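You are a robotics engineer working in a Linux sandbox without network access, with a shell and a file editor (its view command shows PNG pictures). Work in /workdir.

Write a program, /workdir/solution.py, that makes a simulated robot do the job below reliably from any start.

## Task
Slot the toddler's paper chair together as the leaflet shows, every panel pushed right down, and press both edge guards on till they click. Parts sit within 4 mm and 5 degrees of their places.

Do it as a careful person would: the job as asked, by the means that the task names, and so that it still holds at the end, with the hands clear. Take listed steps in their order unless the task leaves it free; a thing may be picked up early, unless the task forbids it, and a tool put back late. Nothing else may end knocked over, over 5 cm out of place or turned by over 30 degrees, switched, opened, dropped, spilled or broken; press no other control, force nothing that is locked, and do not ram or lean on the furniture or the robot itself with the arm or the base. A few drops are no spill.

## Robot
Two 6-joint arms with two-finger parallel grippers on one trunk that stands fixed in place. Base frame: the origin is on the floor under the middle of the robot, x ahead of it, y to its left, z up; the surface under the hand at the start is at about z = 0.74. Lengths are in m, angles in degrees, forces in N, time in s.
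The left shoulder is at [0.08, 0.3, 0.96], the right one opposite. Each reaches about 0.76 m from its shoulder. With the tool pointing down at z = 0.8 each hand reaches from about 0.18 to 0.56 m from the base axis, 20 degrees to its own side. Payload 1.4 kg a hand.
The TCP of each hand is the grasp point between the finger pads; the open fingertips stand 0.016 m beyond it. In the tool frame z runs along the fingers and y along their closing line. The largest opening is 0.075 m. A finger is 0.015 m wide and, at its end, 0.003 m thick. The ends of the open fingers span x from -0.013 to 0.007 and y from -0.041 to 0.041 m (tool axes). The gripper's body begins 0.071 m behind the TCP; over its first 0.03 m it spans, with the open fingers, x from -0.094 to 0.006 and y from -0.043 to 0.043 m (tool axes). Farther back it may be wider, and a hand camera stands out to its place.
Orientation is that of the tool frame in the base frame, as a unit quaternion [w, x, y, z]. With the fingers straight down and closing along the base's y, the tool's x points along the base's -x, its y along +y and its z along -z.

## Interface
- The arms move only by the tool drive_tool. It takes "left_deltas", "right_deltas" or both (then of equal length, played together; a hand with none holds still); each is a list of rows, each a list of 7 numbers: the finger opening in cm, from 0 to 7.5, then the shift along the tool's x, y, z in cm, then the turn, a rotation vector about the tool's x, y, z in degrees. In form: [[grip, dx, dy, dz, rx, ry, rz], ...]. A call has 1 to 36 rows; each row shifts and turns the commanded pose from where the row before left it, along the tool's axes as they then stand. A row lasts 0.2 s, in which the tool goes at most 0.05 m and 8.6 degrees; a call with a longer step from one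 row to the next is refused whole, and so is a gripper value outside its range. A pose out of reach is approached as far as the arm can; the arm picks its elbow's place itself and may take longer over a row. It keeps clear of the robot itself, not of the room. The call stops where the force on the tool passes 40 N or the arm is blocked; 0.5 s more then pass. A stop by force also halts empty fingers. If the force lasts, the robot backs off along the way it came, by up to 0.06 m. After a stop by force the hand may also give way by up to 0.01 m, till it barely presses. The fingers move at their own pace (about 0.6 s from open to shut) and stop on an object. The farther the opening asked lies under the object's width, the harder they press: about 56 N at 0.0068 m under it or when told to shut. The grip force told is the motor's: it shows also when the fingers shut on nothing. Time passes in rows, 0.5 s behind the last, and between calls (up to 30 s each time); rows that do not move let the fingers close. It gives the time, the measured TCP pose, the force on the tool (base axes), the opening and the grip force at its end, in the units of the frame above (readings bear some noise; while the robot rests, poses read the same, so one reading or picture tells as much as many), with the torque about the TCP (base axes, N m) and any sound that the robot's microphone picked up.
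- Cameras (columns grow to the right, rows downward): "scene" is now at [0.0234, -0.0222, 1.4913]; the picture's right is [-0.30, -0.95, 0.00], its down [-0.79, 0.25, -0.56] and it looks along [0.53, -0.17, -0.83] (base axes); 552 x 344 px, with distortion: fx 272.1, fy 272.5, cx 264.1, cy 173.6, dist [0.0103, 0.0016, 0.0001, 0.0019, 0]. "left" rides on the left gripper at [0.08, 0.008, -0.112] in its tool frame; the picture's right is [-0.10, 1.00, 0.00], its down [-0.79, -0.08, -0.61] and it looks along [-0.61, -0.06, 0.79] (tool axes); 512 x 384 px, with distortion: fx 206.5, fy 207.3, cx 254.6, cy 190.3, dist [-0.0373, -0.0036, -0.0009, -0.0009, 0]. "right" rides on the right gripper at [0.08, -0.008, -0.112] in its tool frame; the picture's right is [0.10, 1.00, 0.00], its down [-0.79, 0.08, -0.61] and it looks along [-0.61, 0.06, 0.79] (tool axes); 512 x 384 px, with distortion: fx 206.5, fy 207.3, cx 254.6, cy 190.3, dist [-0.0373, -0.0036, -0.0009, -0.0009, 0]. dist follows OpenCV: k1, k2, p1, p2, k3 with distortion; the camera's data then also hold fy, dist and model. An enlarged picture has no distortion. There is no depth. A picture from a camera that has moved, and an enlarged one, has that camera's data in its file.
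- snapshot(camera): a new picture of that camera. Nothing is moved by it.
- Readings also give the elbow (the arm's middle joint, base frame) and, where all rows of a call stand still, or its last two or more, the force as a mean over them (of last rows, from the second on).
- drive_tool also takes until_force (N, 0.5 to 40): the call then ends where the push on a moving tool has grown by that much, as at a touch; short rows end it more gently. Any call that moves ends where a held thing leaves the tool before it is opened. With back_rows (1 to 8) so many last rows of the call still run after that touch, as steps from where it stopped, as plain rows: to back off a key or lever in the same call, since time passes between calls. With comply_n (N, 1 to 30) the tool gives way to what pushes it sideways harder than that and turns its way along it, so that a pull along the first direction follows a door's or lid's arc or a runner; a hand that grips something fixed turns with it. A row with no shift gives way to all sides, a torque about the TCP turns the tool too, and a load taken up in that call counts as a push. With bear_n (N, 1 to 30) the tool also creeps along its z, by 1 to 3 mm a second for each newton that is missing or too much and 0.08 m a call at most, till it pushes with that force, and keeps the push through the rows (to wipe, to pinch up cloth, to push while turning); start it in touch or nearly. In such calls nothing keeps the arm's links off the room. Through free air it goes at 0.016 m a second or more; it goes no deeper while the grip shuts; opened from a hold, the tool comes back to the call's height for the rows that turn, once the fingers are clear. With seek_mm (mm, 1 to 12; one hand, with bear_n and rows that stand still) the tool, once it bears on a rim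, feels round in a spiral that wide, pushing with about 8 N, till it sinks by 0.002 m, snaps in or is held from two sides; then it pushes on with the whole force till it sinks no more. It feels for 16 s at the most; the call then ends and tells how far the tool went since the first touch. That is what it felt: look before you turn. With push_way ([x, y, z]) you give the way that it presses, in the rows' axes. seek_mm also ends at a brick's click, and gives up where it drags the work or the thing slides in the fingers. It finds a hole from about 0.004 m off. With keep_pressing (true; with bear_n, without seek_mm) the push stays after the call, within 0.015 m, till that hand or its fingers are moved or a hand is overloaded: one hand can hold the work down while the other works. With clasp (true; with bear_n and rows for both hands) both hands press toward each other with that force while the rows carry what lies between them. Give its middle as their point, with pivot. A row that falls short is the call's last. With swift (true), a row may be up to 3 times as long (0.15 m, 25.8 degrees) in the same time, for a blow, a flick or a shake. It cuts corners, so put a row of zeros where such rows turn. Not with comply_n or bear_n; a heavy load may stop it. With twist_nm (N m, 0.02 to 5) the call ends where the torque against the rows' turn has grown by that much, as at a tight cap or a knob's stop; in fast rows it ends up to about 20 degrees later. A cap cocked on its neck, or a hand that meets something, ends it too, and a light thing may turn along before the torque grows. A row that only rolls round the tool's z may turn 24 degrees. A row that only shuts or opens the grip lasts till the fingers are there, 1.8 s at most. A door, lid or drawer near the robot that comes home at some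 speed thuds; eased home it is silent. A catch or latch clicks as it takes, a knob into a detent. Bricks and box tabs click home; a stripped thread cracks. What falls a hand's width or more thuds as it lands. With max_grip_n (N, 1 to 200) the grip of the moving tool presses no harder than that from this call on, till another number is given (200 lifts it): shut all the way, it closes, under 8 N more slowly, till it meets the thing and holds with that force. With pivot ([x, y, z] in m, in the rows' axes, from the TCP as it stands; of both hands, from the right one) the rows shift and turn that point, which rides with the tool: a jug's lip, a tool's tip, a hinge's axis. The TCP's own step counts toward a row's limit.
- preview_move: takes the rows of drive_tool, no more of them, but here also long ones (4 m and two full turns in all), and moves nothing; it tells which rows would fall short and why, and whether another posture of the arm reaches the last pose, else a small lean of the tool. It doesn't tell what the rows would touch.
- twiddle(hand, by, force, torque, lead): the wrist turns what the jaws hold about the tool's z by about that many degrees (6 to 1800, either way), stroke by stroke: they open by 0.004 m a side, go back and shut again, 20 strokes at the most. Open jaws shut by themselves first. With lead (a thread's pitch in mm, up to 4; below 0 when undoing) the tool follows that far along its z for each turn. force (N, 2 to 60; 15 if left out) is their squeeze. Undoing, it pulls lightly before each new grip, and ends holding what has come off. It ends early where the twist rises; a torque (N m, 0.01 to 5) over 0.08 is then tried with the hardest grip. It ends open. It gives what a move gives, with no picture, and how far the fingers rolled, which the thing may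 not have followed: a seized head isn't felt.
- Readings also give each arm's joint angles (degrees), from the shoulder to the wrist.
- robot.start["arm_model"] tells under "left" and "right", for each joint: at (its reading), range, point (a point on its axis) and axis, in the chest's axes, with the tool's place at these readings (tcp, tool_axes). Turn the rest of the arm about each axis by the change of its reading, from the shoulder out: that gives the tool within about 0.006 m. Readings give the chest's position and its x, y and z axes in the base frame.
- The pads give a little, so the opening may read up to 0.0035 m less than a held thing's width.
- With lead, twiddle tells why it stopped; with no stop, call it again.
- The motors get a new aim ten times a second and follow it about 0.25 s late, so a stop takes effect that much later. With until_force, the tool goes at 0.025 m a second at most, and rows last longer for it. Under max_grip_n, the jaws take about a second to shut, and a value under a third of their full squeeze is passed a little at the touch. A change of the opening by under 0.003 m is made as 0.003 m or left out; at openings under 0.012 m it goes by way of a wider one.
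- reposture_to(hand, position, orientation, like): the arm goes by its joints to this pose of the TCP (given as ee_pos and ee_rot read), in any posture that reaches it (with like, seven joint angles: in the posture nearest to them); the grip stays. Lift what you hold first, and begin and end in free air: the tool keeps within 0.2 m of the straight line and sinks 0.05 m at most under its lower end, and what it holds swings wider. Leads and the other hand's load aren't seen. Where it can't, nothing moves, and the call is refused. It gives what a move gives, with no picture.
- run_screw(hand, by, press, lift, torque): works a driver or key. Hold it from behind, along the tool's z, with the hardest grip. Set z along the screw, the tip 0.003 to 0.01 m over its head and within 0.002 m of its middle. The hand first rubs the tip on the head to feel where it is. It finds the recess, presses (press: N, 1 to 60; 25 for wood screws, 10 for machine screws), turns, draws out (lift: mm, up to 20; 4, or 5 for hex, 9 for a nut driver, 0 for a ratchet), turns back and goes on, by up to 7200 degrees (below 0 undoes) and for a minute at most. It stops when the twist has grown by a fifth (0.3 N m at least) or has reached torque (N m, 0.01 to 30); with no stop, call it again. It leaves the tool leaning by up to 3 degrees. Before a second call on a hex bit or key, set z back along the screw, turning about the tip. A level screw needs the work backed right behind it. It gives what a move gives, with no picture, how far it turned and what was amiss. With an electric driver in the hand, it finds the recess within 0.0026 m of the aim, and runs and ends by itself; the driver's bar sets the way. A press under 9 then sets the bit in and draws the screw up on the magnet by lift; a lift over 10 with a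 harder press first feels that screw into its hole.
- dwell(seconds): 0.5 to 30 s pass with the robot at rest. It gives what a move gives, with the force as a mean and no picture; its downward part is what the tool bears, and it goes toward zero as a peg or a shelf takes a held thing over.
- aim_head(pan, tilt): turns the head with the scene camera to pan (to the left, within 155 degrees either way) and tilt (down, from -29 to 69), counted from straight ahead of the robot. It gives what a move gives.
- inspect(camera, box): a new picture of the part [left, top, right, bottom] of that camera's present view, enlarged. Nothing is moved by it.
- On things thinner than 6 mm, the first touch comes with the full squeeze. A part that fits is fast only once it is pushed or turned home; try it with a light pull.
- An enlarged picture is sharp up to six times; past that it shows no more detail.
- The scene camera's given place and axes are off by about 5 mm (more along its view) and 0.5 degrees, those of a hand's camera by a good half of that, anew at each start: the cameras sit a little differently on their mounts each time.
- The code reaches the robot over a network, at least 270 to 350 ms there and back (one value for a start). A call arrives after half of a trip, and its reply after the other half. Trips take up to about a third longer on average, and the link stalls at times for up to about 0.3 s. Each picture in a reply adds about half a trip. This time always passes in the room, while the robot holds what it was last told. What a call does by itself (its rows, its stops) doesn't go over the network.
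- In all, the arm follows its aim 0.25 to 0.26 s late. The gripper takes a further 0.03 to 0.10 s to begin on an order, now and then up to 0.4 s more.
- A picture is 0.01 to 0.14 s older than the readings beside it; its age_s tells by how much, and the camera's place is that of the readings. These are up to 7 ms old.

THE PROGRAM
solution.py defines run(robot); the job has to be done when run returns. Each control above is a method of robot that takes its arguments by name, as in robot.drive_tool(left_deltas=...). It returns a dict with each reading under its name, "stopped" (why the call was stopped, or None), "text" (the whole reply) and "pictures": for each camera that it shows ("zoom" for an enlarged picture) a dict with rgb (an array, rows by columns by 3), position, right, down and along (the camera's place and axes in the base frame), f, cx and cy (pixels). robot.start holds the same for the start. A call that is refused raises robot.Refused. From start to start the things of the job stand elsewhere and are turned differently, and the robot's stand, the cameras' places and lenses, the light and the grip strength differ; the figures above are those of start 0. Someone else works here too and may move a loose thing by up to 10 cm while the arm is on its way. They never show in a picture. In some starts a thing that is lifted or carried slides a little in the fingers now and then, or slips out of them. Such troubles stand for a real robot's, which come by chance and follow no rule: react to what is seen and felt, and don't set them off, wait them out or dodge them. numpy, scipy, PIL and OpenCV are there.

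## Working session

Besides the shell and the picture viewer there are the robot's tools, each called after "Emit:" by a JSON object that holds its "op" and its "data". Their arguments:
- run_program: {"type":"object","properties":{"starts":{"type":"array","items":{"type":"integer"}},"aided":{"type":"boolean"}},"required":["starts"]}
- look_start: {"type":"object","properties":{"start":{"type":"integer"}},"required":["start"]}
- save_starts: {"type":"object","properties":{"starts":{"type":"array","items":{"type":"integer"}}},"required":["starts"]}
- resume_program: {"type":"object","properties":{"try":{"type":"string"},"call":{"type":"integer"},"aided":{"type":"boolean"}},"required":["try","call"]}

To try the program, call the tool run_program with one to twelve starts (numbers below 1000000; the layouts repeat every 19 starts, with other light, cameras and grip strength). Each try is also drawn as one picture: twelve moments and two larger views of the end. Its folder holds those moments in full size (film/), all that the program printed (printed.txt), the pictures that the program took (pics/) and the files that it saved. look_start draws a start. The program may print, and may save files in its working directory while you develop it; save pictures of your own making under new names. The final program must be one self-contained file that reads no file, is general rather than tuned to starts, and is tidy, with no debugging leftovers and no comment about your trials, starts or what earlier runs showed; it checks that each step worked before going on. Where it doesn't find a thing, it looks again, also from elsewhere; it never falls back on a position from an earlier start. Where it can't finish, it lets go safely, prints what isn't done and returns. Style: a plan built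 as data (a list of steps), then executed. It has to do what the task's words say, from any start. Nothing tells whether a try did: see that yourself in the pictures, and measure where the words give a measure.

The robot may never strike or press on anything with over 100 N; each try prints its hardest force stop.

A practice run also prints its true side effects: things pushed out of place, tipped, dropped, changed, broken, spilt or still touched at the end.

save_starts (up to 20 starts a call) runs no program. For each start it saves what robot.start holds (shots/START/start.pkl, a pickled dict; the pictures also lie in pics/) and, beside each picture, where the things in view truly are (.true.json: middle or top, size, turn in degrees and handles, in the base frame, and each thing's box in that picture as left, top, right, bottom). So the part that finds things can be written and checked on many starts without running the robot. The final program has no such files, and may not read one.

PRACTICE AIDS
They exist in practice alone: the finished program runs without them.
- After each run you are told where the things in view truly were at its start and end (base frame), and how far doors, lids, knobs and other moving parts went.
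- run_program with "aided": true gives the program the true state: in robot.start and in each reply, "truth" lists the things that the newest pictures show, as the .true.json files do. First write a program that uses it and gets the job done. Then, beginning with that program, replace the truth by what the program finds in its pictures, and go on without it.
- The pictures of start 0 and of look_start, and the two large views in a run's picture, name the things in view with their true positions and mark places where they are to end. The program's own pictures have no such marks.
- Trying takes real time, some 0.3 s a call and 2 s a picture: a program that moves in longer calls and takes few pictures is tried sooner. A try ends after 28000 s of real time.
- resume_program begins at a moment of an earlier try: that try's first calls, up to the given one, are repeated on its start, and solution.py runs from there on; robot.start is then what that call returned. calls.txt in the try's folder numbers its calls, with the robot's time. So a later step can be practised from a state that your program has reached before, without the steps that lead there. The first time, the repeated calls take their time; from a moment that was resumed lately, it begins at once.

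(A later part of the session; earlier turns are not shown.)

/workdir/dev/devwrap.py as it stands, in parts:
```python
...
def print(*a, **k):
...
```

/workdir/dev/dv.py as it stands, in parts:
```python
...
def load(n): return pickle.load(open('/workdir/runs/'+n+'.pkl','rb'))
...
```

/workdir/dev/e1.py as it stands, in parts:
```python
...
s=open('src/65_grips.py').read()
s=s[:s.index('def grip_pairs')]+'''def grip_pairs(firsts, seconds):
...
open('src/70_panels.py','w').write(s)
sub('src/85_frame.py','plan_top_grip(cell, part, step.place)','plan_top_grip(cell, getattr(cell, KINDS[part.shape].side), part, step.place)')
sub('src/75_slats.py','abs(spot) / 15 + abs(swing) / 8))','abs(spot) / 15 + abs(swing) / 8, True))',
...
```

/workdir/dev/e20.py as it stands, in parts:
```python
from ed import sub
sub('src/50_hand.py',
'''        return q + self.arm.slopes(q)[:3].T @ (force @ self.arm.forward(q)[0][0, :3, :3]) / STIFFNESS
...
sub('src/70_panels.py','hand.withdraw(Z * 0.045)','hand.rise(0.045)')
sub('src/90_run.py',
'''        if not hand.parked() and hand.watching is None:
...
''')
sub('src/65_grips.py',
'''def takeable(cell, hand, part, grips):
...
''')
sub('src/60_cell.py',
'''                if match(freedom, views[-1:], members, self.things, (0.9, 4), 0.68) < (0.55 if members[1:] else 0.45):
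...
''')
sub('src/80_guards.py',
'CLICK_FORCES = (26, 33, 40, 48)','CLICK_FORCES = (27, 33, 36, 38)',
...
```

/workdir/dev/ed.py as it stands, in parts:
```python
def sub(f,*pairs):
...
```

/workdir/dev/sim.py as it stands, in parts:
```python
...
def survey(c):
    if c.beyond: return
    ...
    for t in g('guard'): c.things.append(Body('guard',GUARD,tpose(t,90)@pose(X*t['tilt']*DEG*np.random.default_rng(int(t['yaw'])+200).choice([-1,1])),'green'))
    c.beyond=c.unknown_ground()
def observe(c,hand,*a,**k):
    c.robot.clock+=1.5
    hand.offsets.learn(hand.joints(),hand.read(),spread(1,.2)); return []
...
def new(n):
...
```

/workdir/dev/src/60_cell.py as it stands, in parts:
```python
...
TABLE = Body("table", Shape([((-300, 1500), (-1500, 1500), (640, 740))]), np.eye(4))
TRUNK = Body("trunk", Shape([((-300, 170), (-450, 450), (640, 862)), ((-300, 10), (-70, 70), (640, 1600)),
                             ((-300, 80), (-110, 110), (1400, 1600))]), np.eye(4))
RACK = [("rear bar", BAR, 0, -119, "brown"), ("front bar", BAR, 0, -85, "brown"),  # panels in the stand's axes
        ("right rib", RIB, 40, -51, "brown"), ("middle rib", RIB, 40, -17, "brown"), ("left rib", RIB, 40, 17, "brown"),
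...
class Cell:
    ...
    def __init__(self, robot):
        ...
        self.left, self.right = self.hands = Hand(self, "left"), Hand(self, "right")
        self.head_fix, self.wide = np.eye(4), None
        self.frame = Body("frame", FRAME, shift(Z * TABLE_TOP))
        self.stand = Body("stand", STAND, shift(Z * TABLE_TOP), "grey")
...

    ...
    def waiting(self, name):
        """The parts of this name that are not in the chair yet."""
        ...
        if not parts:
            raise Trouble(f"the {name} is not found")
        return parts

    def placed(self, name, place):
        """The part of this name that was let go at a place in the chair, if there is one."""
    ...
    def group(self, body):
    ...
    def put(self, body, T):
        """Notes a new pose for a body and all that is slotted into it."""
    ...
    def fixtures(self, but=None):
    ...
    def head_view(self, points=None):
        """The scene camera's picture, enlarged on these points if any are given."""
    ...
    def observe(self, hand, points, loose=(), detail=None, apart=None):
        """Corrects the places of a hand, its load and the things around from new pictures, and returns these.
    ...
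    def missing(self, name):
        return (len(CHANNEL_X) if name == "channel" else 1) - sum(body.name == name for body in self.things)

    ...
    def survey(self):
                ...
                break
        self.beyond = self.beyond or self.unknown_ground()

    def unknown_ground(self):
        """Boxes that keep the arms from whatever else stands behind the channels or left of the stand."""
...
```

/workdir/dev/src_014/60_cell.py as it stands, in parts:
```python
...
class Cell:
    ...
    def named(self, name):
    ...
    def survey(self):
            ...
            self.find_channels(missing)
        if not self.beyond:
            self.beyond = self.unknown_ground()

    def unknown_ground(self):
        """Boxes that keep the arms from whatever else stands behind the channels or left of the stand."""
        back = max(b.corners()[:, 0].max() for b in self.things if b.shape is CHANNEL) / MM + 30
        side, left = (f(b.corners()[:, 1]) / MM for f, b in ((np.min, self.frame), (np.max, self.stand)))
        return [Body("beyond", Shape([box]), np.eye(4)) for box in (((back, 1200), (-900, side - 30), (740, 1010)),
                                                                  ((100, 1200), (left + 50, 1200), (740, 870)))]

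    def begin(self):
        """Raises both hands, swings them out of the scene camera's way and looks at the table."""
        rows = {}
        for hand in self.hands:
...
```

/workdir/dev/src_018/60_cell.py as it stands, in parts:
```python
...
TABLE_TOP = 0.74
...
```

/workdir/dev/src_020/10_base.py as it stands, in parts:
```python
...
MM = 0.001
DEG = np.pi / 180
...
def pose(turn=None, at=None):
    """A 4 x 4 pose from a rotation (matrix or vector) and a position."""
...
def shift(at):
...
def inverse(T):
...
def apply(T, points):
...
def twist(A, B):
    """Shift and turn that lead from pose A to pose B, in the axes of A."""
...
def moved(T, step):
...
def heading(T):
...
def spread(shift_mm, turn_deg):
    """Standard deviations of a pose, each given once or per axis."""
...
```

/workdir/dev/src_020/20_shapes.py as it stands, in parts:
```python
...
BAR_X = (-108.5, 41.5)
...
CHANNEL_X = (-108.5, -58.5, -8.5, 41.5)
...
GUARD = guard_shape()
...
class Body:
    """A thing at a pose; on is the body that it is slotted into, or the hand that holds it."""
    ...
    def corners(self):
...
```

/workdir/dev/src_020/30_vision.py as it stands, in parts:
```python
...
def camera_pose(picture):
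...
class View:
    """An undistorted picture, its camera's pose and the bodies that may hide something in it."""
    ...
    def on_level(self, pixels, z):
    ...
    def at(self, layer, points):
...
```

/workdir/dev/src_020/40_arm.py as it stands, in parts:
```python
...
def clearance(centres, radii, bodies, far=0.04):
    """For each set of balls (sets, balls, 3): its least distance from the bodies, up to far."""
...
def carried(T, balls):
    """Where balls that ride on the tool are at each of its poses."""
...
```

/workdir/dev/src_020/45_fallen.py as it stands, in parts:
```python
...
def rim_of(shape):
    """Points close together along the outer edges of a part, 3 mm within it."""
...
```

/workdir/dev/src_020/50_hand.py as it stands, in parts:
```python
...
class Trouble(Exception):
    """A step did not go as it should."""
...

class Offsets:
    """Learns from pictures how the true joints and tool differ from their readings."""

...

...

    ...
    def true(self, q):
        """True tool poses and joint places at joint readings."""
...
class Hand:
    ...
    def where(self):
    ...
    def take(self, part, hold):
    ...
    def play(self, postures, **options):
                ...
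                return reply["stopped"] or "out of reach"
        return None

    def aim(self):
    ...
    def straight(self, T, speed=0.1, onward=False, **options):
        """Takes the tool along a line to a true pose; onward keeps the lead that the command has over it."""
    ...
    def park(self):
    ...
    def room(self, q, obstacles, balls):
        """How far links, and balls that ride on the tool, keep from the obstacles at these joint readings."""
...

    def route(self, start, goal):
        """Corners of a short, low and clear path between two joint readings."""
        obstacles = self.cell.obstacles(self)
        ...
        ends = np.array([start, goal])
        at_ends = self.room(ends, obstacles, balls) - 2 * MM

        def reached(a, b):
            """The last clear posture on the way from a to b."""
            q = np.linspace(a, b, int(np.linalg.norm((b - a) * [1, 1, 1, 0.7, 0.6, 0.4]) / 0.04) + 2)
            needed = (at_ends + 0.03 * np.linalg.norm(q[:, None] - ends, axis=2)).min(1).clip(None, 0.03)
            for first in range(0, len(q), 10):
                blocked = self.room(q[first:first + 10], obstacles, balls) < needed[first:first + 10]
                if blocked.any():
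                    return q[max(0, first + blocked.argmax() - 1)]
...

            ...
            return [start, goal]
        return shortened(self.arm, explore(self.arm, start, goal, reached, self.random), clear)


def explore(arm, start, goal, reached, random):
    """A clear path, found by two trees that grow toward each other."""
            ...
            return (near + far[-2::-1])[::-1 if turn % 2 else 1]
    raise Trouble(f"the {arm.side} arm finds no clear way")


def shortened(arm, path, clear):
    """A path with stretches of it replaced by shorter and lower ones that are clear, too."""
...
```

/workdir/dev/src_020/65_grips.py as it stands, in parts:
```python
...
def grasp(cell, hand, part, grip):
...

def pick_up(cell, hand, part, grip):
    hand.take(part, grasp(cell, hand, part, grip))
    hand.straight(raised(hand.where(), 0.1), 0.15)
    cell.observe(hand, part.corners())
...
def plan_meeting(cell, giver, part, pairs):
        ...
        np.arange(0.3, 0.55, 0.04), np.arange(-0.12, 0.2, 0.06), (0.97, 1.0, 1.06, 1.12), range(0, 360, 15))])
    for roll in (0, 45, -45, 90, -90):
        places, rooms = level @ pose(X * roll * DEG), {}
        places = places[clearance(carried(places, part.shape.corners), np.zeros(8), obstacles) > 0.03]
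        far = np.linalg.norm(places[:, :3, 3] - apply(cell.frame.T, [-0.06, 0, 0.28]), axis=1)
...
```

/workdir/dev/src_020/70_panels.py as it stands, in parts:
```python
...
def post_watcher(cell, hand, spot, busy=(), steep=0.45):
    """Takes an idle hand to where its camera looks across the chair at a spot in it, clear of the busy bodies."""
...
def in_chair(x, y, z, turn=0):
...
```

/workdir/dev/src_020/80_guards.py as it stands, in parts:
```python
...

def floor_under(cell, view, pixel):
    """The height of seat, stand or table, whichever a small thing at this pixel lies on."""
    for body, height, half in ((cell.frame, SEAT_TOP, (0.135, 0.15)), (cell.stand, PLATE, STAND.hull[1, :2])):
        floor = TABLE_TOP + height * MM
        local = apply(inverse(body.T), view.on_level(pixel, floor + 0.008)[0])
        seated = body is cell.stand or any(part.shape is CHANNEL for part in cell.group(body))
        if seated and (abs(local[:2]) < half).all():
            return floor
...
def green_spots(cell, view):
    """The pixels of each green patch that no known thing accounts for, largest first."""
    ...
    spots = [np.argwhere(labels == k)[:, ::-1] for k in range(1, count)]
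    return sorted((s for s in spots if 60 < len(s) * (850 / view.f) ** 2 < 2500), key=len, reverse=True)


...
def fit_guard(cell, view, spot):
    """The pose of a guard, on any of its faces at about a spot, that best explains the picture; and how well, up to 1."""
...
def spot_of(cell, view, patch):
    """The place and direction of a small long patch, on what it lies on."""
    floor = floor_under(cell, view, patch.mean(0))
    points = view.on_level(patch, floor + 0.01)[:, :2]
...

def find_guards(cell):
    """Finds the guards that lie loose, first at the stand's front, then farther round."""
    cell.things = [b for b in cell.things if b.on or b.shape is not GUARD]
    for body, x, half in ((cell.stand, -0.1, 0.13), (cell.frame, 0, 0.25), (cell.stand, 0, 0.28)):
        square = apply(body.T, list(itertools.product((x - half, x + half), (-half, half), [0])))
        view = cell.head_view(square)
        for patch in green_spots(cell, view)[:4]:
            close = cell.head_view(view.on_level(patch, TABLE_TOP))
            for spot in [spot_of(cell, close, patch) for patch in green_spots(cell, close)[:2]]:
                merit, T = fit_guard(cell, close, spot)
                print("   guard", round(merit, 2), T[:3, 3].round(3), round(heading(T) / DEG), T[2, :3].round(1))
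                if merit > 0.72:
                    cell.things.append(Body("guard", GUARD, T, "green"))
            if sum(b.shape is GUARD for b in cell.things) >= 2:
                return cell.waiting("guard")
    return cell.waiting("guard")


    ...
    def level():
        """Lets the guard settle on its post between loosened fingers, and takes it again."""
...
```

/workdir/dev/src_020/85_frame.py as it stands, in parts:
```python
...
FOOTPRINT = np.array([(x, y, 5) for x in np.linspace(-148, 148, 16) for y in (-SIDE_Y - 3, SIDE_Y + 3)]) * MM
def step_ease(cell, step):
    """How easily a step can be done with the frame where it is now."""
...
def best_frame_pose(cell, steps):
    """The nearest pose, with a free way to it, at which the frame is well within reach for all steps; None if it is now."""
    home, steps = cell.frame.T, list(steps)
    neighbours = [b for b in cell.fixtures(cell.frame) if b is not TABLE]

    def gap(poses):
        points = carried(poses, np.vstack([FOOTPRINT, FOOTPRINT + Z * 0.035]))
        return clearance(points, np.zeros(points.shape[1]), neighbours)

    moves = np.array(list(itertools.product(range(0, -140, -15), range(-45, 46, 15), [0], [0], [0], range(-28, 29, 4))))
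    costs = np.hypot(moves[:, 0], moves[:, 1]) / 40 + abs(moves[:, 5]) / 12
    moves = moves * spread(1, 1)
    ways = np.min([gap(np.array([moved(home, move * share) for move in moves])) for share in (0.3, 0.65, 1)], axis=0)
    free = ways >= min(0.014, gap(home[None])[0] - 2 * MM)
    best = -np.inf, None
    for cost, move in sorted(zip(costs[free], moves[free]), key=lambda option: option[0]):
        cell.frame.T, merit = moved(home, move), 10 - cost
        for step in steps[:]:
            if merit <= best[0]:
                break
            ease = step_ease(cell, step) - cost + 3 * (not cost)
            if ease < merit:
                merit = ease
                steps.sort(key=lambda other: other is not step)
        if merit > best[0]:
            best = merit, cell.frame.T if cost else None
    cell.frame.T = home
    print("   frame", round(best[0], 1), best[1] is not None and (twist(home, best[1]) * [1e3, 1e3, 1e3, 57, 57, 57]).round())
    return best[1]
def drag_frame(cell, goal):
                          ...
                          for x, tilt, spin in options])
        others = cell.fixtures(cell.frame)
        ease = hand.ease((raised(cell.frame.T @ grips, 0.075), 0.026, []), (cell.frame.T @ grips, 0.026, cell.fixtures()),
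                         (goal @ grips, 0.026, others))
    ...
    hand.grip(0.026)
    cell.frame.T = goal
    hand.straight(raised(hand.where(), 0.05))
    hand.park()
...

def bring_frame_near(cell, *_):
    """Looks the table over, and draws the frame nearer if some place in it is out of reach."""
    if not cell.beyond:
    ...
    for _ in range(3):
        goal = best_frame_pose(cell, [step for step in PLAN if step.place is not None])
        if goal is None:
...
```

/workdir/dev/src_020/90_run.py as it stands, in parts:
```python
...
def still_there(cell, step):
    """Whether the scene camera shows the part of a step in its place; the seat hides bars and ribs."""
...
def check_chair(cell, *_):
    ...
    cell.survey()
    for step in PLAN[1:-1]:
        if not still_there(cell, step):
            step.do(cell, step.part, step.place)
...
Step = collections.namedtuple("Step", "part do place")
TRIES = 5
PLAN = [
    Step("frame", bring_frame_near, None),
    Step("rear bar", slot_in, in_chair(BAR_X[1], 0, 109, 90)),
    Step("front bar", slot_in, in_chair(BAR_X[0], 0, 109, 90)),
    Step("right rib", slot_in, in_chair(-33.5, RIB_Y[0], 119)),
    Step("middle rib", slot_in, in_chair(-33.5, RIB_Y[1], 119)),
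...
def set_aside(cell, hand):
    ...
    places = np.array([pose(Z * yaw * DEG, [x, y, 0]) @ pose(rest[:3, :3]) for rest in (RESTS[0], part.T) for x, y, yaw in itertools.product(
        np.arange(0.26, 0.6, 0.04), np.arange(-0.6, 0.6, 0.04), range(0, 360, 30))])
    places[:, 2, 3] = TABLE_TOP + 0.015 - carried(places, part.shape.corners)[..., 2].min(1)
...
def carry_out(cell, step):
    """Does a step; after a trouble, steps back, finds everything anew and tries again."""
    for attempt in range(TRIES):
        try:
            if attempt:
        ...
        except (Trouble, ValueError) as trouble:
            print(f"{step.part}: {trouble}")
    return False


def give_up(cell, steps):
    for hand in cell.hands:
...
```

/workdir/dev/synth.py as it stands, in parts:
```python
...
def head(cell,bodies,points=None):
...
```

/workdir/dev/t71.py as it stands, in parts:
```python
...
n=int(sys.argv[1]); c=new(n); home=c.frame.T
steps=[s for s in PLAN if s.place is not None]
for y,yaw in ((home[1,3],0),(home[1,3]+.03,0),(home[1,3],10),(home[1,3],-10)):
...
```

```bash
cd /workdir/dev; sed -n '1,39p;110,158p' src/40_arm.py; cat t6.py; cat x3.py; cat build.py; cat devwrap.py | cut -c1-220
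```

```text
# ---------------------------------------------------------------- arms

UPPER_ARM, FOREARM, WRIST, WRIST_MOTOR = 0.264, 0.2523, 0.074, 0.075
SHOULDER_OUT, ELBOW_BEND = 0.02, 13.76 * DEG
WRIST_TO_TCP = np.array([0.044, 0.0, 0.166])
JOINTS = [0, 1, 3, 4, 5, 6]
FINGER = [(15, 5, -9, 3), (5, 6, -16, 5), (-5, 6, -26, 8), (-15, 6, -35, 12), (-25, 6, -45, 15),
          (-35, 6, -55, 19), (-45, 7, -68, 23), (-55, 8, -90, 26), (-66, 8, -96, 26)]  # z, x, x, thickness
FINGER_OUTLINE = np.array([(x, 0, z) for z, front, back, _ in FINGER[:4] for x in (front, back)]) * MM


def hand_balls(opening):
    """Balls (x, y, z, radius) that fill the gripper; the fingers' come first."""
    balls = []
    for z, front, back, thick in FINGER:
        r = thick / 2
        for x in np.linspace(back + r, front - r, int((front - back) / max(thick, 9)) + 2):
            balls += [(x, s * (opening / MM / 2 + r), min(z, 15 - r), r) for s in (-1, 1)]
    balls += [(x, y, -83, 13) for x in (-83, -64, -44, -24, -5) for y in (-32, -11, 11, 32)]
    balls += [(-44, 0, z, 33) for z in (-115, -140, -166)] + [(-85, 0, -103, 16)]
    balls += [(x, 0, -119, 11) for x in (5, 25, 45, 65)] + [(86, 0, -115, 20)]
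    return np.array(balls) * MM


@functools.lru_cache(64)
def hand_shape(opening):
    """The gripper as boxes, a little too large, to tell what it hides."""
    boxes = [((-100, 9), (-47, 47), (-97, -68)), ((-80, -10), (-34, 34), (-200, -97))]
    for (z0, *_), (z1, front, back, thick) in zip(FINGER, FINGER[1:]):
        half = opening / MM / 2
        boxes += [((back - 1, front + 1), sorted((s * (half - 1), s * (half + thick + 1))), (z1, z0 + 2)) for s in (-1, 1)]
    return Shape(boxes)


CAMERA_BOOM = Shape([((-10, 72), (-14, 14), (-127, -111)), ((70, 103), (-22, 22), (-132, -98))])
LINKS = [Shape([((-half, length / MM + 0.8 * half), (-half, half), (-half, half))])
         for length, half in ((UPPER_ARM, 62), (FOREARM, 48), (WRIST, 54), (WRIST_MOTOR, 38))]


                np.array([r for *_, r in rows]) * MM)

    def link_bodies(self, q):
        """The links as boxes, to tell what they hide."""
        joints = self.forward(q)[1][0]
        across = unit(np.cross(Z, joints[0] - self.base))
        return [Body("link", link, pose(np.c_[unit(b - a), across, np.cross(unit(b - a), across)], a))
                for a, b, link in zip(joints, joints[1:], LINKS)]


def clearance(centres, radii, bodies, far=0.04):
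    """For each set of balls (sets, balls, 3): its least distance from the bodies, up to far."""
    least = np.full(len(centres), far)
    low, high = centres.min((0, 1)) - radii.max() - far, centres.max((0, 1)) + radii.max() + far
    for body in bodies:
        corners = body.corners()
        if (corners.min(0) > high).any() or (corners.max(0) < low).any():
            continue
        local = apply(inverse(body.T), centres)
        hull = body.shape.hull
        sets, balls = np.nonzero((np.maximum(hull[0] - local, local - hull[1]).max(2) < radii + far))
        if len(sets):
            near = local[sets, balls][:, None]
            outside = np.maximum(body.shape.boxes[:, 0] - near, near - body.shape.boxes[:, 1])
            apart = np.linalg.norm(outside.clip(0), axis=2) + outside.max(2).clip(None, 0)
            np.minimum.at(least, sets, apart.min(1) - radii[balls])
    return least


def overlap(body, others):
    """The share of a body that lies within the outer bounds of others."""
    points = apply(body.T, body.shape.inside)
    return sum(np.mean(((local > other.shape.hull[0]) & (local < other.shape.hull[1])).all(1))
               for other in others for local in [apply(inverse(other.T), points)])


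def carried(T, balls):
    """Where balls that ride on the tool are at each of its poses."""
    return balls[:, :3] @ T[:, :3, :3].transpose(0, 2, 1) + T[:, None, :3, 3]


DOWNWARD = np.array([[-1.0, 0, 0], [0, 1, 0], [0, 0, -1]])


def top_grip(at, tilt, spin=0.0):
    """A tool pose in a part's axes: fingers down and closing along y, tipped toward x, spun about the vertical."""
    return pose(Z * spin, at) @ pose(-Y * tilt) @ pose(DOWNWARD)


from sim import *
dv.find_guards=lambda c:c.waiting("guard"); dv._check=lambda *a:None; dv._rel=lambda c:None
n=int(sys.argv[1]); dv._cell=lambda r:new(n); dv._layout=lambda r:n%19; dv.PLAN[-1]=dv.PLAN[-1]._replace(do=lambda *a:None)
exec(open(sys.argv[2]).read(),dv.__dict__); dv.run(None)


def run(robot):
    cell=_cell(robot)
    try:
        if not _CK and not cell.beyond: cell.open_view()
        for k in range(getattr(cell,'next',0),len(PLAN)):
            print('   ####',k,PLAN[k].part)
            if not carry_out(cell,PLAN[k]):
                give_up(cell,PLAN[k:]); break
            cell.next=k+1; _check(cell,str(k))
        else: print('done')
    except Exception: print(_tb.format_exc()[-500:])
    _rel(cell)
"""build.py [experiment.py] [runfolder:tag ...]: writes /workdir/solution.py; 'final' = no dev code"""
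import sys,glob,base64,re
src=''.join(open(f).read() for f in sorted(glob.glob('/workdir/dev/src/[1-9]*.py')))
a=sys.argv[1:]
if a[0]!='final':
    src+=open('/workdir/dev/devwrap.py').read()
    cks=[]
    for x in a[1:]:
        r,t=x.split(':'); d='/workdir/runs/'+r; n=re.findall(r'== checkpoint %s call (\d+)'%t,open(d+'/notes.txt').read())[-1]
        cks.append((base64.b64encode(open(d+'/ck_%s.pkl'%t,'rb').read()),int(n))); print('resume',r,'at call',n)
    src+="_CK = %r\n"%cks
    src+=open('/workdir/dev/'+a[0]).read()
open('/workdir/solution.py','w').write(src.rstrip()+'\n')

# ================================================================ DEV ONLY
import pickle as _pk, time as _tm, base64 as _b64, traceback as _tb, sys as _sys, types as _ty, io as _io
_SH = dict(FRAME=FRAME, BAR=BAR, RIB=RIB, SLAT=SLAT, CHANNEL=CHANNEL, GUARD=GUARD, STAND=STAND, CAMERA_BOOM=CAMERA_BOOM)
_CL = {k: v for k, v in list(globals().items()) if isinstance(v, type) and v.__module__ == Body.__module__}
class _P(_pk.Pickler):
    def persistent_id(s, o):
        if isinstance(o, Shape):
            for k, v in _SH.items():
                if o is v: return 'S' + k
        if isinstance(o, type) and _CL.get(o.__name__) is o: return 'C' + o.__name__
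        if isinstance(o, _Rob): return 'R'
    def reducer_override(s, o):
        if type(o) is View:
            d = {k: v for k, v in o.__dict__.items() if k not in ('maps', 'tones', 'rgb')}
            return _blank, (), dict(d, png=cv2.imencode('.png', o.rgb)[1].tobytes())
        return NotImplemented
def _blank(): return View.__new__(View)
def _set(s, d):
    s.__dict__.update(d); s.rgb = cv2.imdecode(np.frombuffer(s.__dict__.pop('png'), 'u1'), 1); s.maps = {}
    s.tones = cv2.GaussianBlur(np.log(s.rgb.astype(np.float32) + 12), (0, 0), 0.8)
View.__setstate__ = _set
_P.persistent_id0 = _P.persistent_id
_P.persistent_id = lambda s, o: 'B' if o is _blank else _P.persistent_id0(s, o)
def _dumps(o):
    f = _io.BytesIO(); _P(f, 4).dump(o); return f.getvalue()
def _loads(b, rob=None):
    u = _pk.Unpickler(_io.BytesIO(b))
    u.persistent_load = lambda k: _blank if k == 'B' else rob if k == 'R' else _SH[k[1:]] if k[0] == 'S' else _CL[k[1:]]
    return u.load()
class _Rob:
    def __init__(s, robot):
        s.robot, s.start, s.Refused, s.n, s.truth, s.log = robot, robot.start, robot.Refused, 0, robot.start.get('truth'), open('log.pkl', 'ab')
        s.notes = open('notes.txt', 'a')
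    def __getattr__(s, name):
        def f(**k):
            s.n += 1
            r = getattr(s.robot, name)(**k)
            if r.get('pictures') and r.get('truth'): s.truth = r['truth']
            c = _DEV.get('cell')
            _pk.dump((s.n, name, k, {a: b for a, b in r.items() if a != 'pictures'}, c and [h.command for h in c.hands]), s.log); s.log.flush()
            if r.get('stopped') or any(w in r.get('text', '').lower() for w in ('sound', 'click', 'thud', 'leant', 'out of reach', 'slid', 'left the', 'heard')) or 'now the measured' in r.get('text', ''):
                _note('call', s.n, name, [l[:200] for l in r['text'].split('\n') if not l.startswith(('left', 'right', 'chest', 'head', 'clock'))])
            return r
        return f
_DEV = {}
_print0 = print
def print(*a, **k):
    if 'rob' not in _DEV: return _print0(*a, **k)
    _note(*a)
    if not str(a[0] if a else '').startswith('   '): _print0(*a, **k)
def _note(*a):
    r = _DEV['rob']; r.notes.write(' '.join(map(str, a)) + '\n'); r.notes.flush()
def _tw(v): return ' '.join('%.1f' % x for x in v * [1e3, 1e3, 1e3, 57.3, 57.3, 57.3])
_observe0 = Cell.observe
def _observe(s, hand, *a, **k):
    T0, H0, F0 = hand.where(), hand.hold, s.frame.T
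    taken = []
    for m in ('hand_view', 'head_view'):
        def g(*a, m=m, **k):
            v = getattr(Cell, m)(s, *a, **k); taken.append(v)
            if m == 'head_view':
                keep = {x: s.__dict__.pop(x) for x in ('hand_view', 'head_view', 'wide')}; rd = s.reading; s.reading = _lite(rd)
                open('obs%03d.pkl' % s.robot.n, 'wb').write(_dumps((s, hand, taken, obs_args)))
                s.__dict__.update(keep); s.reading = rd
            return v
        setattr(s, m, g)
    obs_args = (a, k)
    try:
        return _observe0(s, hand, *a, **k)
    finally:
        del s.hand_view, s.head_view
        st = [b for b in s.things if b.on is not hand]
        ag = lambda v, b: '%.2f/%d' % agreement(v, b, s.things)
        fo = [hand.load] if hand.load else [a[3]] if len(a) > 3 else [p for p, _ in (a[1] if len(a) > 1 else k.get('loose', ()))]
        _note('obs', s.robot.n, hand.side[0], 'hand', _tw(twist(T0, hand.where())), '| hold', _tw(twist(inverse(H0), inverse(hand.hold))) if hand.load else '',
              '| all', ag(taken[:-1], st), ag(taken[-1:], st), 'part', ag(taken[:-1], fo), ag(taken[-1:], fo), '| fr', _tw(twist(F0, s.frame.T))[:9])
Cell.observe = _observe
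def _lite(r): return {k: v for k, v in r.items() if k != 'pictures'}
def _check(cell, tag):
    rd = cell.reading; cell.reading = _lite(rd)
    open('ck_%s.pkl' % tag, 'wb').write(_dumps(cell)); cell.reading = rd
    _note('== checkpoint', tag, 'call', cell.robot.n, 'clock', rd.get('clock'), _tm.strftime('%H:%M:%S'))
def _cell(robot):
    rob = _DEV['rob'] = _Rob(robot)
    if _CK:
        cs = [(_loads(_b64.b64decode(b), rob), n) for b, n in _CK]
        cell, rob.n = min(cs, key=lambda c: abs(c[0].reading['clock'] - robot.start['clock']) + 100 * sum(np.abs(np.subtract(c[0].reading[k], robot.start[k])).sum() for k in ('left_ee_pos', 'right_ee_pos')))
        cell.reading.update(robot.start)
    else:
        cell = Cell(rob)
    _DEV['cell'] = cell
    return cell
def _rel(cell):
    """truth of the parts in chair axes"""
    cell.head_view(); T = cell.robot.truth
    if not T: return
    f = [t for t in T if 'frame' in t['name']][0]; F = inverse(pose(Z * (f['yaw'] + 90) * DEG, [*f['centre'][:2], .74]))
    places = [s.place[:3, 3] * 1e3 for s in PLAN[1:-1]]; good = []; out = []
    for t in T:
        if not any(k in t['name'] for k in ('bar', 'rib', 'chan', 'slat', 'guard')) or 'yaw' not in t: continue
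        p = apply(F, t['centre']) * 1e3; d = min(np.linalg.norm(p - q) for q in places); a = (t['yaw'] - f['yaw'] + 45) % 90 - 45
        if d < 3.6 and abs(a) < 4 and t['tilt'] < 4: good.append(d)
        elif abs(p[1]) < 170 or t['tilt'] > 15: out.append('%s %s %d %d' % (t['name'][-6:], p.round().astype(int), a, t['tilt']))
    print('TRUE in place', len(good), 'worst %.1f' % max(good, default=0), '; off:', out)
def _layout(robot):
    f = [t for t in robot.start['truth'] if 'frame' in t['name']][0]['centre']
    L = [(.41,-.103),(.572,-.097),(.413,-.021),(.374,.083),(.441,-.021),(.481,.047),(.471,.028),(.448,-.05),(.421,.05),(.566,-.082),(.428,-.059),(.492,-.004),(.414,.015),(.48,.081),(.496,.012),(.475,-.088),(.493,.143),(.
    return int(np.linalg.norm(np.array(L) - f[:2], axis=1).argmin())
_CK, _CKN = None, 0
```

```bash
cd /workdir/dev; python3 - <<'E'
from ed import sub
sub('src/60_cell.py','''        self.head_fix, self.wide = np.eye(4), None
''','''        self.head_fix, self.wide, self.edge = np.eye(4), None, 0.0
''','''            raise Trouble(f"the {name} is not found")
        return parts''','''            raise Missing(f"the {name} is not found")
        return parts''','''        self.beyond = self.beyond or self.unknown_ground()
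''','''        if not self.beyond:
            self.beyond, self.edge = self.unknown_ground(), self.table_edge()

    def table_edge(self):
        """How far ahead the table begins: where the colour sets in that it has between the frame's sides."""
        inner = apply(self.frame.T, list(itertools.product(np.linspace(-0.13, -0.02, 9), np.linspace(-0.06, 0.06, 9), [0])))
        xs = np.arange(0.1, self.frame.corners()[:, 0].min() + 0.02, 0.002)
        strip = np.array([[(x, y, TABLE_TOP) for y in np.arange(-0.4, 0.4, 0.01)] for x in xs])
        table, hues = (np.diff(self.wide.at(self.wide.tones, points)) for points in (inner, strip))
        alike = (np.linalg.norm(hues - np.median(table, axis=0), axis=2) < 0.08).mean(1)
        rises = np.convolve(alike, np.repeat((1, -1), 8) / 8, "valid")
        return xs[8 + rises.argmax()] if rises.max() > 0.3 else TRUNK.shape.hull[1, 0]
''')
sub('src/50_hand.py','''class Offsets:''','''class Missing(Trouble):
    """A part is not found."""


class Offsets:''','''        at_ends = self.room(ends, obstacles, balls) - 2 * MM

        def reached(a, b):''','''        at_ends = self.room(ends, obstacles, balls) - 2 * MM

        def inland(q):
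            """How far beyond the table's edge the middle of the load is, as far as that matters."""
            middles = self.offsets.true(q)[0] @ self.hold[:, 3] if self.load else np.ones((len(q), 1))
            return np.minimum(middles[:, 0] - self.cell.edge, margin)

        def reached(a, b):''','''            for first in range(0, len(q), 10):
                blocked = self.room(q[first:first + 10], obstacles, balls) < needed[first:first + 10]
''','''            needed[inland(q) < inland(ends).min() - 0.02] = np.inf
            for first in range(0, len(q), 10):
                blocked = self.room(q[first:first + 10], obstacles, balls) < needed[first:first + 10]
''','''    def route(self, start, goal):
        """Corners of a short, low and clear path between two joint readings."""''','''    def route(self, start, goal, margin=0.09):
        """Corners of a short, low and clear path between two joint readings, with the load over the table if that can be."""''',
'''        return shortened(self.arm, explore(self.arm, start, goal, reached, self.random), clear)
''','''        path = explore(self.arm, start, goal, reached, self.random)
        if path:
            return shortened(self.arm, path, clear)
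        if self.load and margin > 0:
            return self.route(start, goal, -1)
        raise Trouble(f"the {self.side} arm finds no clear way")
''','''    raise Trouble(f"the {arm.side} arm finds no clear way")
''','''    return None
''')
sub('src/85_frame.py','''    """The nearest pose, with a free way to it, at which the frame is well within reach for all steps; None if it is now."""
    home, steps = cell.frame.T, list(steps)
    neighbours = [b for b in cell.fixtures(cell.frame) if b is not TABLE]

    def gap(poses):
        points = carried(poses, np.vstack([FOOTPRINT, FOOTPRINT + Z * 0.035]))
        return clearance(points, np.zeros(points.shape[1]), neighbours)

    moves = np.array(list(itertools.product(range(0, -140, -15), range(-45, 46, 15), [0], [0], [0], range(-28, 29, 4))))
    costs = np.hypot(moves[:, 0], moves[:, 1]) / 40 + abs(moves[:, 5]) / 12
    moves = moves * spread(1, 1)
    ways = np.min([gap(np.array([moved(home, move * share) for move in moves])) for share in (0.3, 0.65, 1)], axis=0)
    free = ways >= min(0.014, gap(home[None])[0] - 2 * MM)
    best = -np.inf, None
    for cost, move in sorted(zip(costs[free], moves[free]), key=lambda option: option[0]):
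        cell.frame.T, merit = moved(home, move), 10 - cost
        for step in steps[:]:
            if merit <= best[0]:
                break
            ease = step_ease(cell, step) - cost + 3 * (not cost)
            if ease < merit:
                merit = ease
                steps.sort(key=lambda other: other is not step)
        if merit > best[0]:
            best = merit, cell.frame.T if cost else None
    cell.frame.T = home
''','''    """The nearest pose with a free way to it at which the frame is in easy reach for all steps and well on the table.

    Returns None if that is where it stands.
    """
    home, steps, chair = cell.frame.T, list(steps), cell.group(cell.frame)
    neighbours = [b for b in cell.fixtures() if b is not TABLE and b not in chair]
    outline = np.vstack([FOOTPRINT, FOOTPRINT + Z * 0.035, *(apply(inverse(home), part.corners()) for part in chair[1:])])

    def gap(poses):
        return clearance(carried(poses, outline), np.zeros(len(outline)), neighbours)

    moves = np.array(list(itertools.product(range(-135, 91, 15), range(-45, 46, 15), [0], [0], [0], range(-28, 29, 4))))
    ways = np.array([[moved(home, move * spread(share, share)) for move in moves] for share in (0.3, 0.65, 1)])
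    overhang = cell.edge - carried(ways[-1], FOOTPRINT)[..., 0].min(1)
    costs = (np.hypot(moves[:, 0], moves[:, 1]) / 40 + abs(moves[:, 5]) / 12 + 1.5 * moves.any(1)
             + (overhang - 0.025).clip(0) / 0.014)
    free = np.min([gap(poses) for poses in ways], axis=0) >= min(0.014, gap(home[None])[0] - 2 * MM)
    best = -np.inf, None
    for k in sorted(np.flatnonzero(free), key=costs.item):
        merit = 8.5 + 1.5 * moves[k].any() - costs[k]
        for step in steps[:]:
            if merit <= best[0]:
                break
            cell.put(cell.frame, ways[-1, k])
            ease = step_ease(cell, step) - costs[k]
            if ease < merit:
                merit = ease
                steps.sort(key=lambda other: other is not step)
        if merit > best[0]:
            best = merit, ways[-1, k] if moves[k].any() else None
    cell.put(cell.frame, home)
''','''        others = cell.fixtures(cell.frame)
''','''        others = [body for body in cell.fixtures() if body not in cell.group(cell.frame)]
''','''    cell.frame.T = goal
''','''    cell.put(cell.frame, goal)
''','''def bring_frame_near(cell, *_):
    """Looks the table over, and draws the frame nearer if some place in it is out of reach."""''','''def place_frame(cell, *_):
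    """Looks the table over, and slides the frame if a place in it is out of reach or if it juts out over the table."""''',
'''[step for step in PLAN if step.place is not None])''','''[s for s in PLAN if s.place is not None and not cell.placed(s.part, s.place)])''')
sub('src/90_run.py','''    Step("frame", bring_frame_near, None),
    Step("rear bar", slot_in, in_chair(BAR_X[1], 0, 109, 90)),
''','''    Step("frame", place_frame, None),
    Step("rear bar", slot_in, in_chair(BAR_X[1], 0, 109, 90)),
    Step("frame", place_frame, None),
''','''    for step in PLAN[1:-1]:
        if not still_there(cell, step):''','''    for step in PLAN:
        if step.place is not None and not still_there(cell, step):''',
'''    for attempt in range(TRIES):
        try:''','''    misses = 0
    for attempt in range(TRIES):
        try:''','''            print(f"{step.part}: {trouble}")
''','''            print(f"{step.part}: {trouble}")
            misses += attempt and isinstance(trouble, Missing)
            if misses == 2:
                break
''','''np.arange(0.26, 0.6, 0.04), np.arange(-0.6''','''np.arange(cell.edge + 0.1, 0.62, 0.04), np.arange(-0.6''')
sub('devwrap.py','for s in PLAN[1:-1]]','for s in PLAN if s.place is not None]')
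sub('sim.py','''    c.beyond=c.unknown_ground()
''','''    c.beyond=c.unknown_ground()
    w=c.wide; p=c.robot.start['pictures']['scene']; c.wide=View(p,camera_pose(p)); c.edge=c.table_edge(); c.wide=w
''')
E
cat > t75.py <<'E'
from sim import *
for n in map(int,sys.argv[1:]):
    c=new(n); t0=time.process_time(); print(n,'edge',round(c.edge,3),c.frame.T[:2,3])
    for phase in (0,1):
        for _ in range(3):
            steps=[s for s in PLAN if s.place is not None and not c.placed(s.part,s.place)]
            g=best_frame_pose(c,steps)
            if g is None: break
            c.put(c.frame,g@shift([-0.12*twist(c.frame.T,g)[0],0,0]))
        print('  ',phase,c.frame.T[:2,3],round(heading(c.frame.T)/DEG),'over %.3f'%(c.edge-c.frame.corners()[:,0].min()),np.round([step_ease(c,s) for s in steps]).astype(int),round(time.process_time()-t0))
        b=c.named('rear bar'); b.T=c.frame.T@PLAN[1].place; b.on=c.frame
E
(python3 -u t75.py 9 0 2 4 6 8 10 12 14 16 18 > /tmp/a.txt 2>&1 &); python3 -u t75.py 1 3 5 7 11 13 15 17 > /tmp/b.txt 2>&1; sleep 20; cat /tmp/a.txt /tmp/b.txt | grep -v "frame .* False"
```

```text
9 edge 0.334 [ 0.566 -0.082]
   frame -1.6 [-135.    0.    0.    0.    0.    4.]
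   0 [ 0.447 -0.083] 5 over 0.045 [ 3 12 12 12 12 12 12 12  9 12 12 12 12 12] 38
   frame 7.4 [15. -0.  0.  0.  0. -8.]
   1 [ 0.46  -0.082] -3 over 0.028 [12 12 12 12 12 12 12 12 12 12 12 12 12] 42
0 edge 0.184 [ 0.41  -0.103]
   frame 7.2 [-15.  15.   0.   0.   0.  -8.]
   0 [ 0.395 -0.09 ] 1 over -0.060 [ 9 12 12 12 12 12 12 12 12 12 12 12 12 12] 10
   1 [ 0.395 -0.09 ] 1 over -0.060 [12 12 12 12 12 12 12 12 12 12 12 12 12] 13
2 edge 0.19 [ 0.413 -0.021]
   0 [ 0.413 -0.021] 9 over -0.057 [12 12 12 12 12 12 12 12 12 12 12 12 12 12] 3
   1 [ 0.413 -0.021] 9 over -0.057 [12 12 12 12 12 12 12 12 12 12 12 12 12] 5
4 edge 0.196 [ 0.441 -0.021]
   frame 7.3 [ 0.  0.  0.  0.  0. 12.]
   0 [ 0.441 -0.021] 5 over -0.086 [10 12 12 12 12 12 12 12 12 12 12 12 12 12] 14
   1 [ 0.441 -0.021] 5 over -0.086 [12 12 12 12 12 12 12 12 12 12 12 12 12] 17
6 edge 0.234 [0.471 0.028]
   frame 7.3 [-45. -15.   0.   0.   0.   0.]
   0 [0.432 0.011] 3 over -0.044 [10 12 12 12 12 11 12 12  9 12 12 12 12 12] 13
   1 [0.432 0.011] 3 over -0.044 [12 12 12 12 11 12 12  9 12 12 12 12 12] 15
8 edge 0.19 [0.421 0.05 ]
   frame 8.2 [ 0.  0.  0.  0.  0. -4.]
   0 [0.421 0.05 ] 0 over -0.082 [11 12 12 12 12 12 12 12 12 12 12 12 12 12] 5
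   1 [0.421 0.05 ] 0 over -0.082 [12 12 12 12 12 12 12 12 12 12 12 12 12] 7
10 edge 0.194 [ 0.428 -0.059]
   frame 7.7 [-30.  15.   0.   0.   0.   0.]
   0 [ 0.401 -0.045] 2 over -0.054 [11 12 12 12 12 12 12 12 12 12 12 12 12 12] 14
   1 [ 0.401 -0.045] 2 over -0.054 [12 12 12 12 12 12 12 12 12 12 12 12 12] 17
12 edge 0.184 [0.414 0.015]
   frame 7.8 [0. 0. 0. 0. 0. 8.]
   0 [0.414 0.015] -1 over -0.079 [11 12 12 12 12 12 12 12 12 12 12 12 12 12] 9
   1 [0.414 0.015] -1 over -0.079 [12 12 12 12 12 12 12 12 12 12 12 12 12] 12
14 edge 0.292 [0.496 0.012]
   frame 6.5 [-60. -30.   0.   0.   0.   4.]
   frame 8.1 [-15.   0.   0.   0.   0.   0.]
   0 [ 0.429 -0.017] 3 over 0.017 [11 12 12 12 12 12 12 12 12 12 12 12 12 12] 28
   1 [ 0.429 -0.017] 3 over 0.017 [12 12 12 12 12 12 12 12 12 12 12 12 12] 30
16 edge 0.278 [0.493 0.143]
   frame 6.0 [-90. -45.   0.   0.   0.   0.]
   frame 8.1 [  0. -15.   0.   0.   0.   0.]
   0 [0.415 0.082] 1 over 0.014 [12 12 12 12 12 12 12 12 10 12 12 12 12 12] 31
   1 [0.415 0.082] 1 over 0.014 [12 12 12 12 12 12 12 10 12 12 12 12 12] 33
18 edge 0.244 [0.431 0.017]
   frame 7.5 [-15.   0.   0.   0.   0.   8.]
   0 [0.418 0.019] 2 over -0.021 [12 12 12 12 12 12 12 12 12 12 12 12 12 12] 12
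   1 [0.418 0.019] 2 over -0.021 [12 12 12 12 12 12 12 12 12 12 12 12 12] 15
1 edge 0.342 [ 0.572 -0.097]
   frame -3.5 [-135.  -30.    0.    0.    0.   28.]
   0 [ 0.451 -0.075] 7 over 0.053 [ 6 12 12 12 12 12 12 12  4 12 12 12 12 12] 37
   frame 6.7 [15. -0.  0.  0.  0. -8.]
   1 [ 0.464 -0.073] -1 over 0.028 [12 12 12 12 12 12 12 10 12 12 12 12 12] 43
3 edge 0.178 [0.374 0.083]
   0 [0.374 0.083] 7 over -0.034 [12 12 12 12 12 12 12 12 12 12 12 12 12 12] 2
   1 [0.374 0.083] 7 over -0.034 [12 12 12 12 12 12 12 12 12 12 12 12 12] 4
5 edge 0.282 [0.481 0.047]
   frame 7.0 [-45.  15.   0.   0.   0.   4.]
   0 [0.442 0.063] 3 over -0.005 [ 9 12 12 12 12 12 12 12 11 12 12 12 12 12] 20
   1 [0.442 0.063] 3 over -0.005 [12 12 12 12 12 12 12 11 12 12 12 12 12] 23
7 edge 0.24 [ 0.448 -0.05 ]
   frame 7.4 [-30.  -0.   0.   0.   0.   4.]
   0 [ 0.422 -0.049] 2 over -0.029 [ 9 12 12 12 12 12 12 12 12 12 12 12 12 12] 35
   1 [ 0.422 -0.049] 2 over -0.029 [12 12 12 12 12 12 12 12 12 12 12 12 12] 43
11 edge 0.242 [ 0.492 -0.004]
   frame 7.0 [-60. -15.   0.   0.   0.   0.]
   frame 8.1 [-15.   0.   0.   0.   0.   0.]
   0 [ 0.427 -0.022] 3 over -0.030 [12 12 12 12 12 12 12 12 12 12 12 12 12 12] 26
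   1 [ 0.427 -0.022] 3 over -0.030 [12 12 12 12 12 12 12 12 12 12 12 12 12] 29
13 edge 0.292 [0.48  0.081]
   frame 6.3 [-60. -15.   0.   0.   0.   8.]
   0 [0.426 0.075] -1 over 0.017 [ 9 12 12 12 12 12 12 12 10 12 12 12 12 12] 37
   1 [0.426 0.075] -1 over 0.017 [12 12 12 12 12 12 12 10 12 12 12 12 12] 39
15 edge 0.242 [ 0.475 -0.088]
   frame 5.7 [-75.   0.   0.   0.   0.   8.]
   frame 8.2 [0. 0. 0. 0. 0. 4.]
   0 [ 0.41  -0.079] 5 over -0.009 [11 12 12 12 12 12 12 12 12 12 12 12 12 12] 38
   1 [ 0.41  -0.079] 5 over -0.009 [12 12 12 12 12 12 12 12 12 12 12 12 12] 42
17 edge 0.19 [0.444 0.027]
   frame 7.0 [-45.   0.   0.   0.   0.  -4.]
   0 [0.406 0.016] 11 over -0.047 [12 12 12 12 12 12 12 12  9 12 12 12 12 12] 21
   1 [0.406 0.016] 11 over -0.047 [12 12 12 12 12 12 12  9 12 12 12 12 12] 24
```

```bash
cd /workdir/dev; python3 - <<'E'
from ed import sub
sub('src/85_frame.py','''range(-135, 91, 15)''','''range(-195, 91, 15)''','''    costs = (np.hypot(moves[:, 0], moves[:, 1]) / 40 + abs(moves[:, 5]) / 12 + 1.5 * moves.any(1)
             + (overhang - 0.025).clip(0) / 0.014)
''','''    overhang -= 0.02 if chair[1:] else 0.085  # the empty frame has its weight at the back
    costs = np.hypot(moves[:, 0], moves[:, 1]) / 40 + abs(moves[:, 5]) / 12 + moves.any(1) + overhang.clip(0) / 0.014
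''','''        merit = 8.5 + 1.5 * moves[k].any() - costs[k]
''','''        merit = 10 - costs[k]
''','''step_ease(cell, step) - costs[k]
''','''step_ease(cell, step) - costs[k] + 2 * (not moves[k].any())
''')
sub('src/80_guards.py','''def floor_under(cell, view, pixel):
    """The height of seat, stand or table, whichever a small thing at this pixel lies on."""''','''def floor_under(cell, view, patch):
    """The height of seat, stand or table, whichever the small thing in a patch of pixels lies on."""''',
'''view.on_level(pixel, floor + 0.008)[0])''','''view.on_level(patch, floor + 0.008))''','''(abs(local[:2]) < half).all():''','''(abs(local[:, :2]) < half).all(1).mean() > 0.25:''',
'''floor_under(cell, view, patch.mean(0))''','''floor_under(cell, view, patch)''',
'''    return sorted((s for s in spots if 60 < len(s) * (850 / view.f) ** 2 < 2500), key=len, reverse=True)
''','''    depths = [apply(inverse(view.T), view.on_level(spot, TABLE_TOP))[:, 2].mean() for spot in spots]
    return sorted((spot for spot, depth in zip(spots, depths) if depth > 0 and 60 < len(spot) * (depth / MM / view.f) ** 2 < 2500),
                  key=len, reverse=True)
''','''def find_guards(cell):
    """Finds the guards that lie loose, first at the stand's front, then farther round."""
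    cell.things = [b for b in cell.things if b.on or b.shape is not GUARD]
    for body, x, half in ((cell.stand, -0.1, 0.13), (cell.frame, 0, 0.25), (cell.stand, 0, 0.28)):
        square = apply(body.T, list(itertools.product((x - half, x + half), (-half, half), [0])))
        view = cell.head_view(square)
        for patch in green_spots(cell, view)[:4]:
            close = cell.head_view(view.on_level(patch, TABLE_TOP))
            for spot in [spot_of(cell, close, patch) for patch in green_spots(cell, close)[:2]]:
                merit, T = fit_guard(cell, close, spot)
                print("   guard", round(merit, 2), T[:3, 3].round(3), round(heading(T) / DEG), T[2, :3].round(1))
                if merit > 0.72:
                    cell.things.append(Body("guard", GUARD, T, "green"))
            if sum(b.shape is GUARD for b in cell.things) >= 2:
                return cell.waiting("guard")
    return cell.waiting("guard")
''','''def note_guards(cell, view, enlarged):
    """Adds the guards that a view shows to the known things. enlarged gives a closer view of some points."""
    for patch in green_spots(cell, view)[:4]:
        if cell.missing("guard") > 0:
            close = enlarged(view.on_level(patch, TABLE_TOP))
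            for spot in [spot_of(cell, close, patch) for patch in green_spots(cell, close)[:2]]:
                merit, T = fit_guard(cell, close, spot)
                print("   guard", round(merit, 2), T[:3, 3].round(3), round(heading(T) / DEG), T[2, :3].round(1))
                if merit > 0.72:
                    cell.things.append(Body("guard", GUARD, T, "green"))


def find_guards(cell):
    """Finds the guards that lie loose: at the stand's front, farther round, and where the chair hides them from the head."""
    cell.things = [b for b in cell.things if b.on or b.shape is not GUARD]
    for body, x, half in ((cell.stand, -0.1, 0.13), (cell.frame, 0, 0.25), (cell.stand, 0, 0.28), (cell.frame, 0, 0.6)):
        if cell.missing("guard") > 0:
            square = apply(body.T, list(itertools.product((x - half, x + half), (-half, half), [0])))
            note_guards(cell, cell.head_view(square), cell.head_view)
    for x, hand in itertools.product((0.15, -0.03), cell.hands):
        if all(b.on for b in cell.things if b.shape is GUARD):
            with contextlib.suppress(Trouble):
                post_watcher(cell, hand, np.array([x, hand.arm.sign * 0.14, 0.02]), steep=0.8)
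                note_guards(cell, cell.observe(hand, cell.frame.corners())[0], functools.partial(cell.hand_view, hand))
            hand.park()
    return cell.waiting("guard")
''')
sub('src/60_cell.py','''        return (len(CHANNEL_X) if name == "channel" else 1) - sum(body.name == name for body in self.things)''','''        return sum(step.part == name for step in PLAN) - sum(body.name == name for body in self.things)''')
sub('src/65_grips.py','''def pick_up(cell, hand, part, grip):
    hand.take(part, grasp(cell, hand, part, grip))
''','''def way_out(cell, hand):
    """How far a hand has to draw its load from under whatever overhangs it, before it can lift it."""
    rim, obstacles = apply(hand.load.T, rim_of(hand.load.shape)), cell.fixtures(hand.load)

    def merit(aside):
        shifts = np.vstack([np.linspace(aside / 2, aside, 5) + Z * 0.008, aside + np.outer(np.arange(0.01, 0.1, 0.005), Z)])
        gap = clearance(rim + shifts[:, None], np.zeros(len(rim)), obstacles).min() / MM
        ease = hand.ease((np.array([shift(way) @ hand.where() for way in shifts[4::3]]), hand.width, obstacles)).min()
        return min(gap, 9) + min(ease, 0) - np.linalg.norm(aside) / 0.015 + 6 * (not aside.any())

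    return max((apply(pose(Z * turn * DEG), X * far) for far in (0, 0.015, 0.03, 0.045) for turn in range(0, 360, 30)), key=merit)


def pick_up(cell, hand, part, grip):
    loose = not part.on
    hand.take(part, grasp(cell, hand, part, grip))
    aside = way_out(cell, hand) if loose else np.zeros(3)
    if aside.any():
        print("   aside", (aside / MM).round())
        hand.straight(shift(aside + Z * 0.008) @ hand.where())
''','''    for roll in (0, 45, -45, 90, -90):
        places, rooms = level @ pose(X * roll * DEG), {}
''','''    for inland, roll in itertools.product((0.075, -1), (0, 45, -45, 90, -90)):
        places, rooms = level[level[:, 0, 3] > cell.edge + inland] @ pose(X * roll * DEG), {}
''')
E
(python3 -u t75.py 9 14 16 > /tmp/a.txt 2>&1 &); python3 -u t75.py 1 11 15 > /tmp/b.txt 2>&1; sleep 10; cat /tmp/a.txt /tmp/b.txt | grep -v "frame .* False"
```

```text
9 edge 0.334 [ 0.566 -0.082]
   frame 2.0 [-180.  -15.    0.    0.    0.    0.]
   0 [ 0.408 -0.1  ] 1 over 0.077 [ 5 12 12 12 12 12 12 12 12 12 12 12 12 12] 54
   frame 7.1 [60. -0.  0.  0.  0. -4.]
   1 [ 0.461 -0.098] -3 over 0.028 [12 12 12 12 12 12 12 12 12 12 12 12 12] 59
14 edge 0.292 [0.496 0.012]
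   frame 7.0 [-60. -30.   0.   0.   0.   4.]
   0 [ 0.443 -0.017] 3 over 0.004 [ 8 12 12 12 12 12 12 12  9 12 12 12 12 12] 30
   1 [ 0.443 -0.017] 3 over 0.004 [12 12 12 12 12 12 12  9 12 12 12 12 12] 33
16 edge 0.278 [0.493 0.143]
   frame 6.5 [-90. -45.   0.   0.   0.   0.]
   0 [0.415 0.097] 1 over 0.014 [12 12 12 12 12 12 12 12  7 12 12 12 12 12] 26
   1 [0.415 0.097] 1 over 0.014 [12 12 12 12 12 12 12  7 12 12 12 12 12] 28
1 edge 0.342 [ 0.572 -0.097]
   frame 2.1 [-165.  -45.    0.    0.    0.   24.]
   frame 7.8 [-15.   0.   0.   0.   0.   0.]
   0 [ 0.408 -0.08 ] 3 over 0.088 [ 9 12 12 12 12 12 12 12 12 12 12 12 12 12] 53
   frame 6.2 [45. -0.  0.  0.  0. -4.]
   1 [ 0.448 -0.077] -1 over 0.045 [12 12 12 12 12 12 12 12 12 12 12 12 12] 65
11 edge 0.242 [ 0.492 -0.004]
   frame 7.5 [-60. -15.   0.   0.   0.   0.]
   0 [ 0.44  -0.022] 3 over -0.043 [ 8 12 12 12 12 12 12 12 10 12 12 12 12 12] 25
   1 [ 0.44  -0.022] 3 over -0.043 [12 12 12 12 12 12 12 10 12 12 12 12 12] 28
15 edge 0.242 [ 0.475 -0.088]
   frame 6.2 [-75.   0.   0.   0.   0.   8.]
   frame 8.7 [0. 0. 0. 0. 0. 4.]
   0 [ 0.41  -0.079] 5 over -0.009 [11 12 12 12 12 12 12 12 12 12 12 12 12 12] 36
   1 [ 0.41  -0.079] 5 over -0.009 [12 12 12 12 12 12 12 12 12 12 12 12 12] 40
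```

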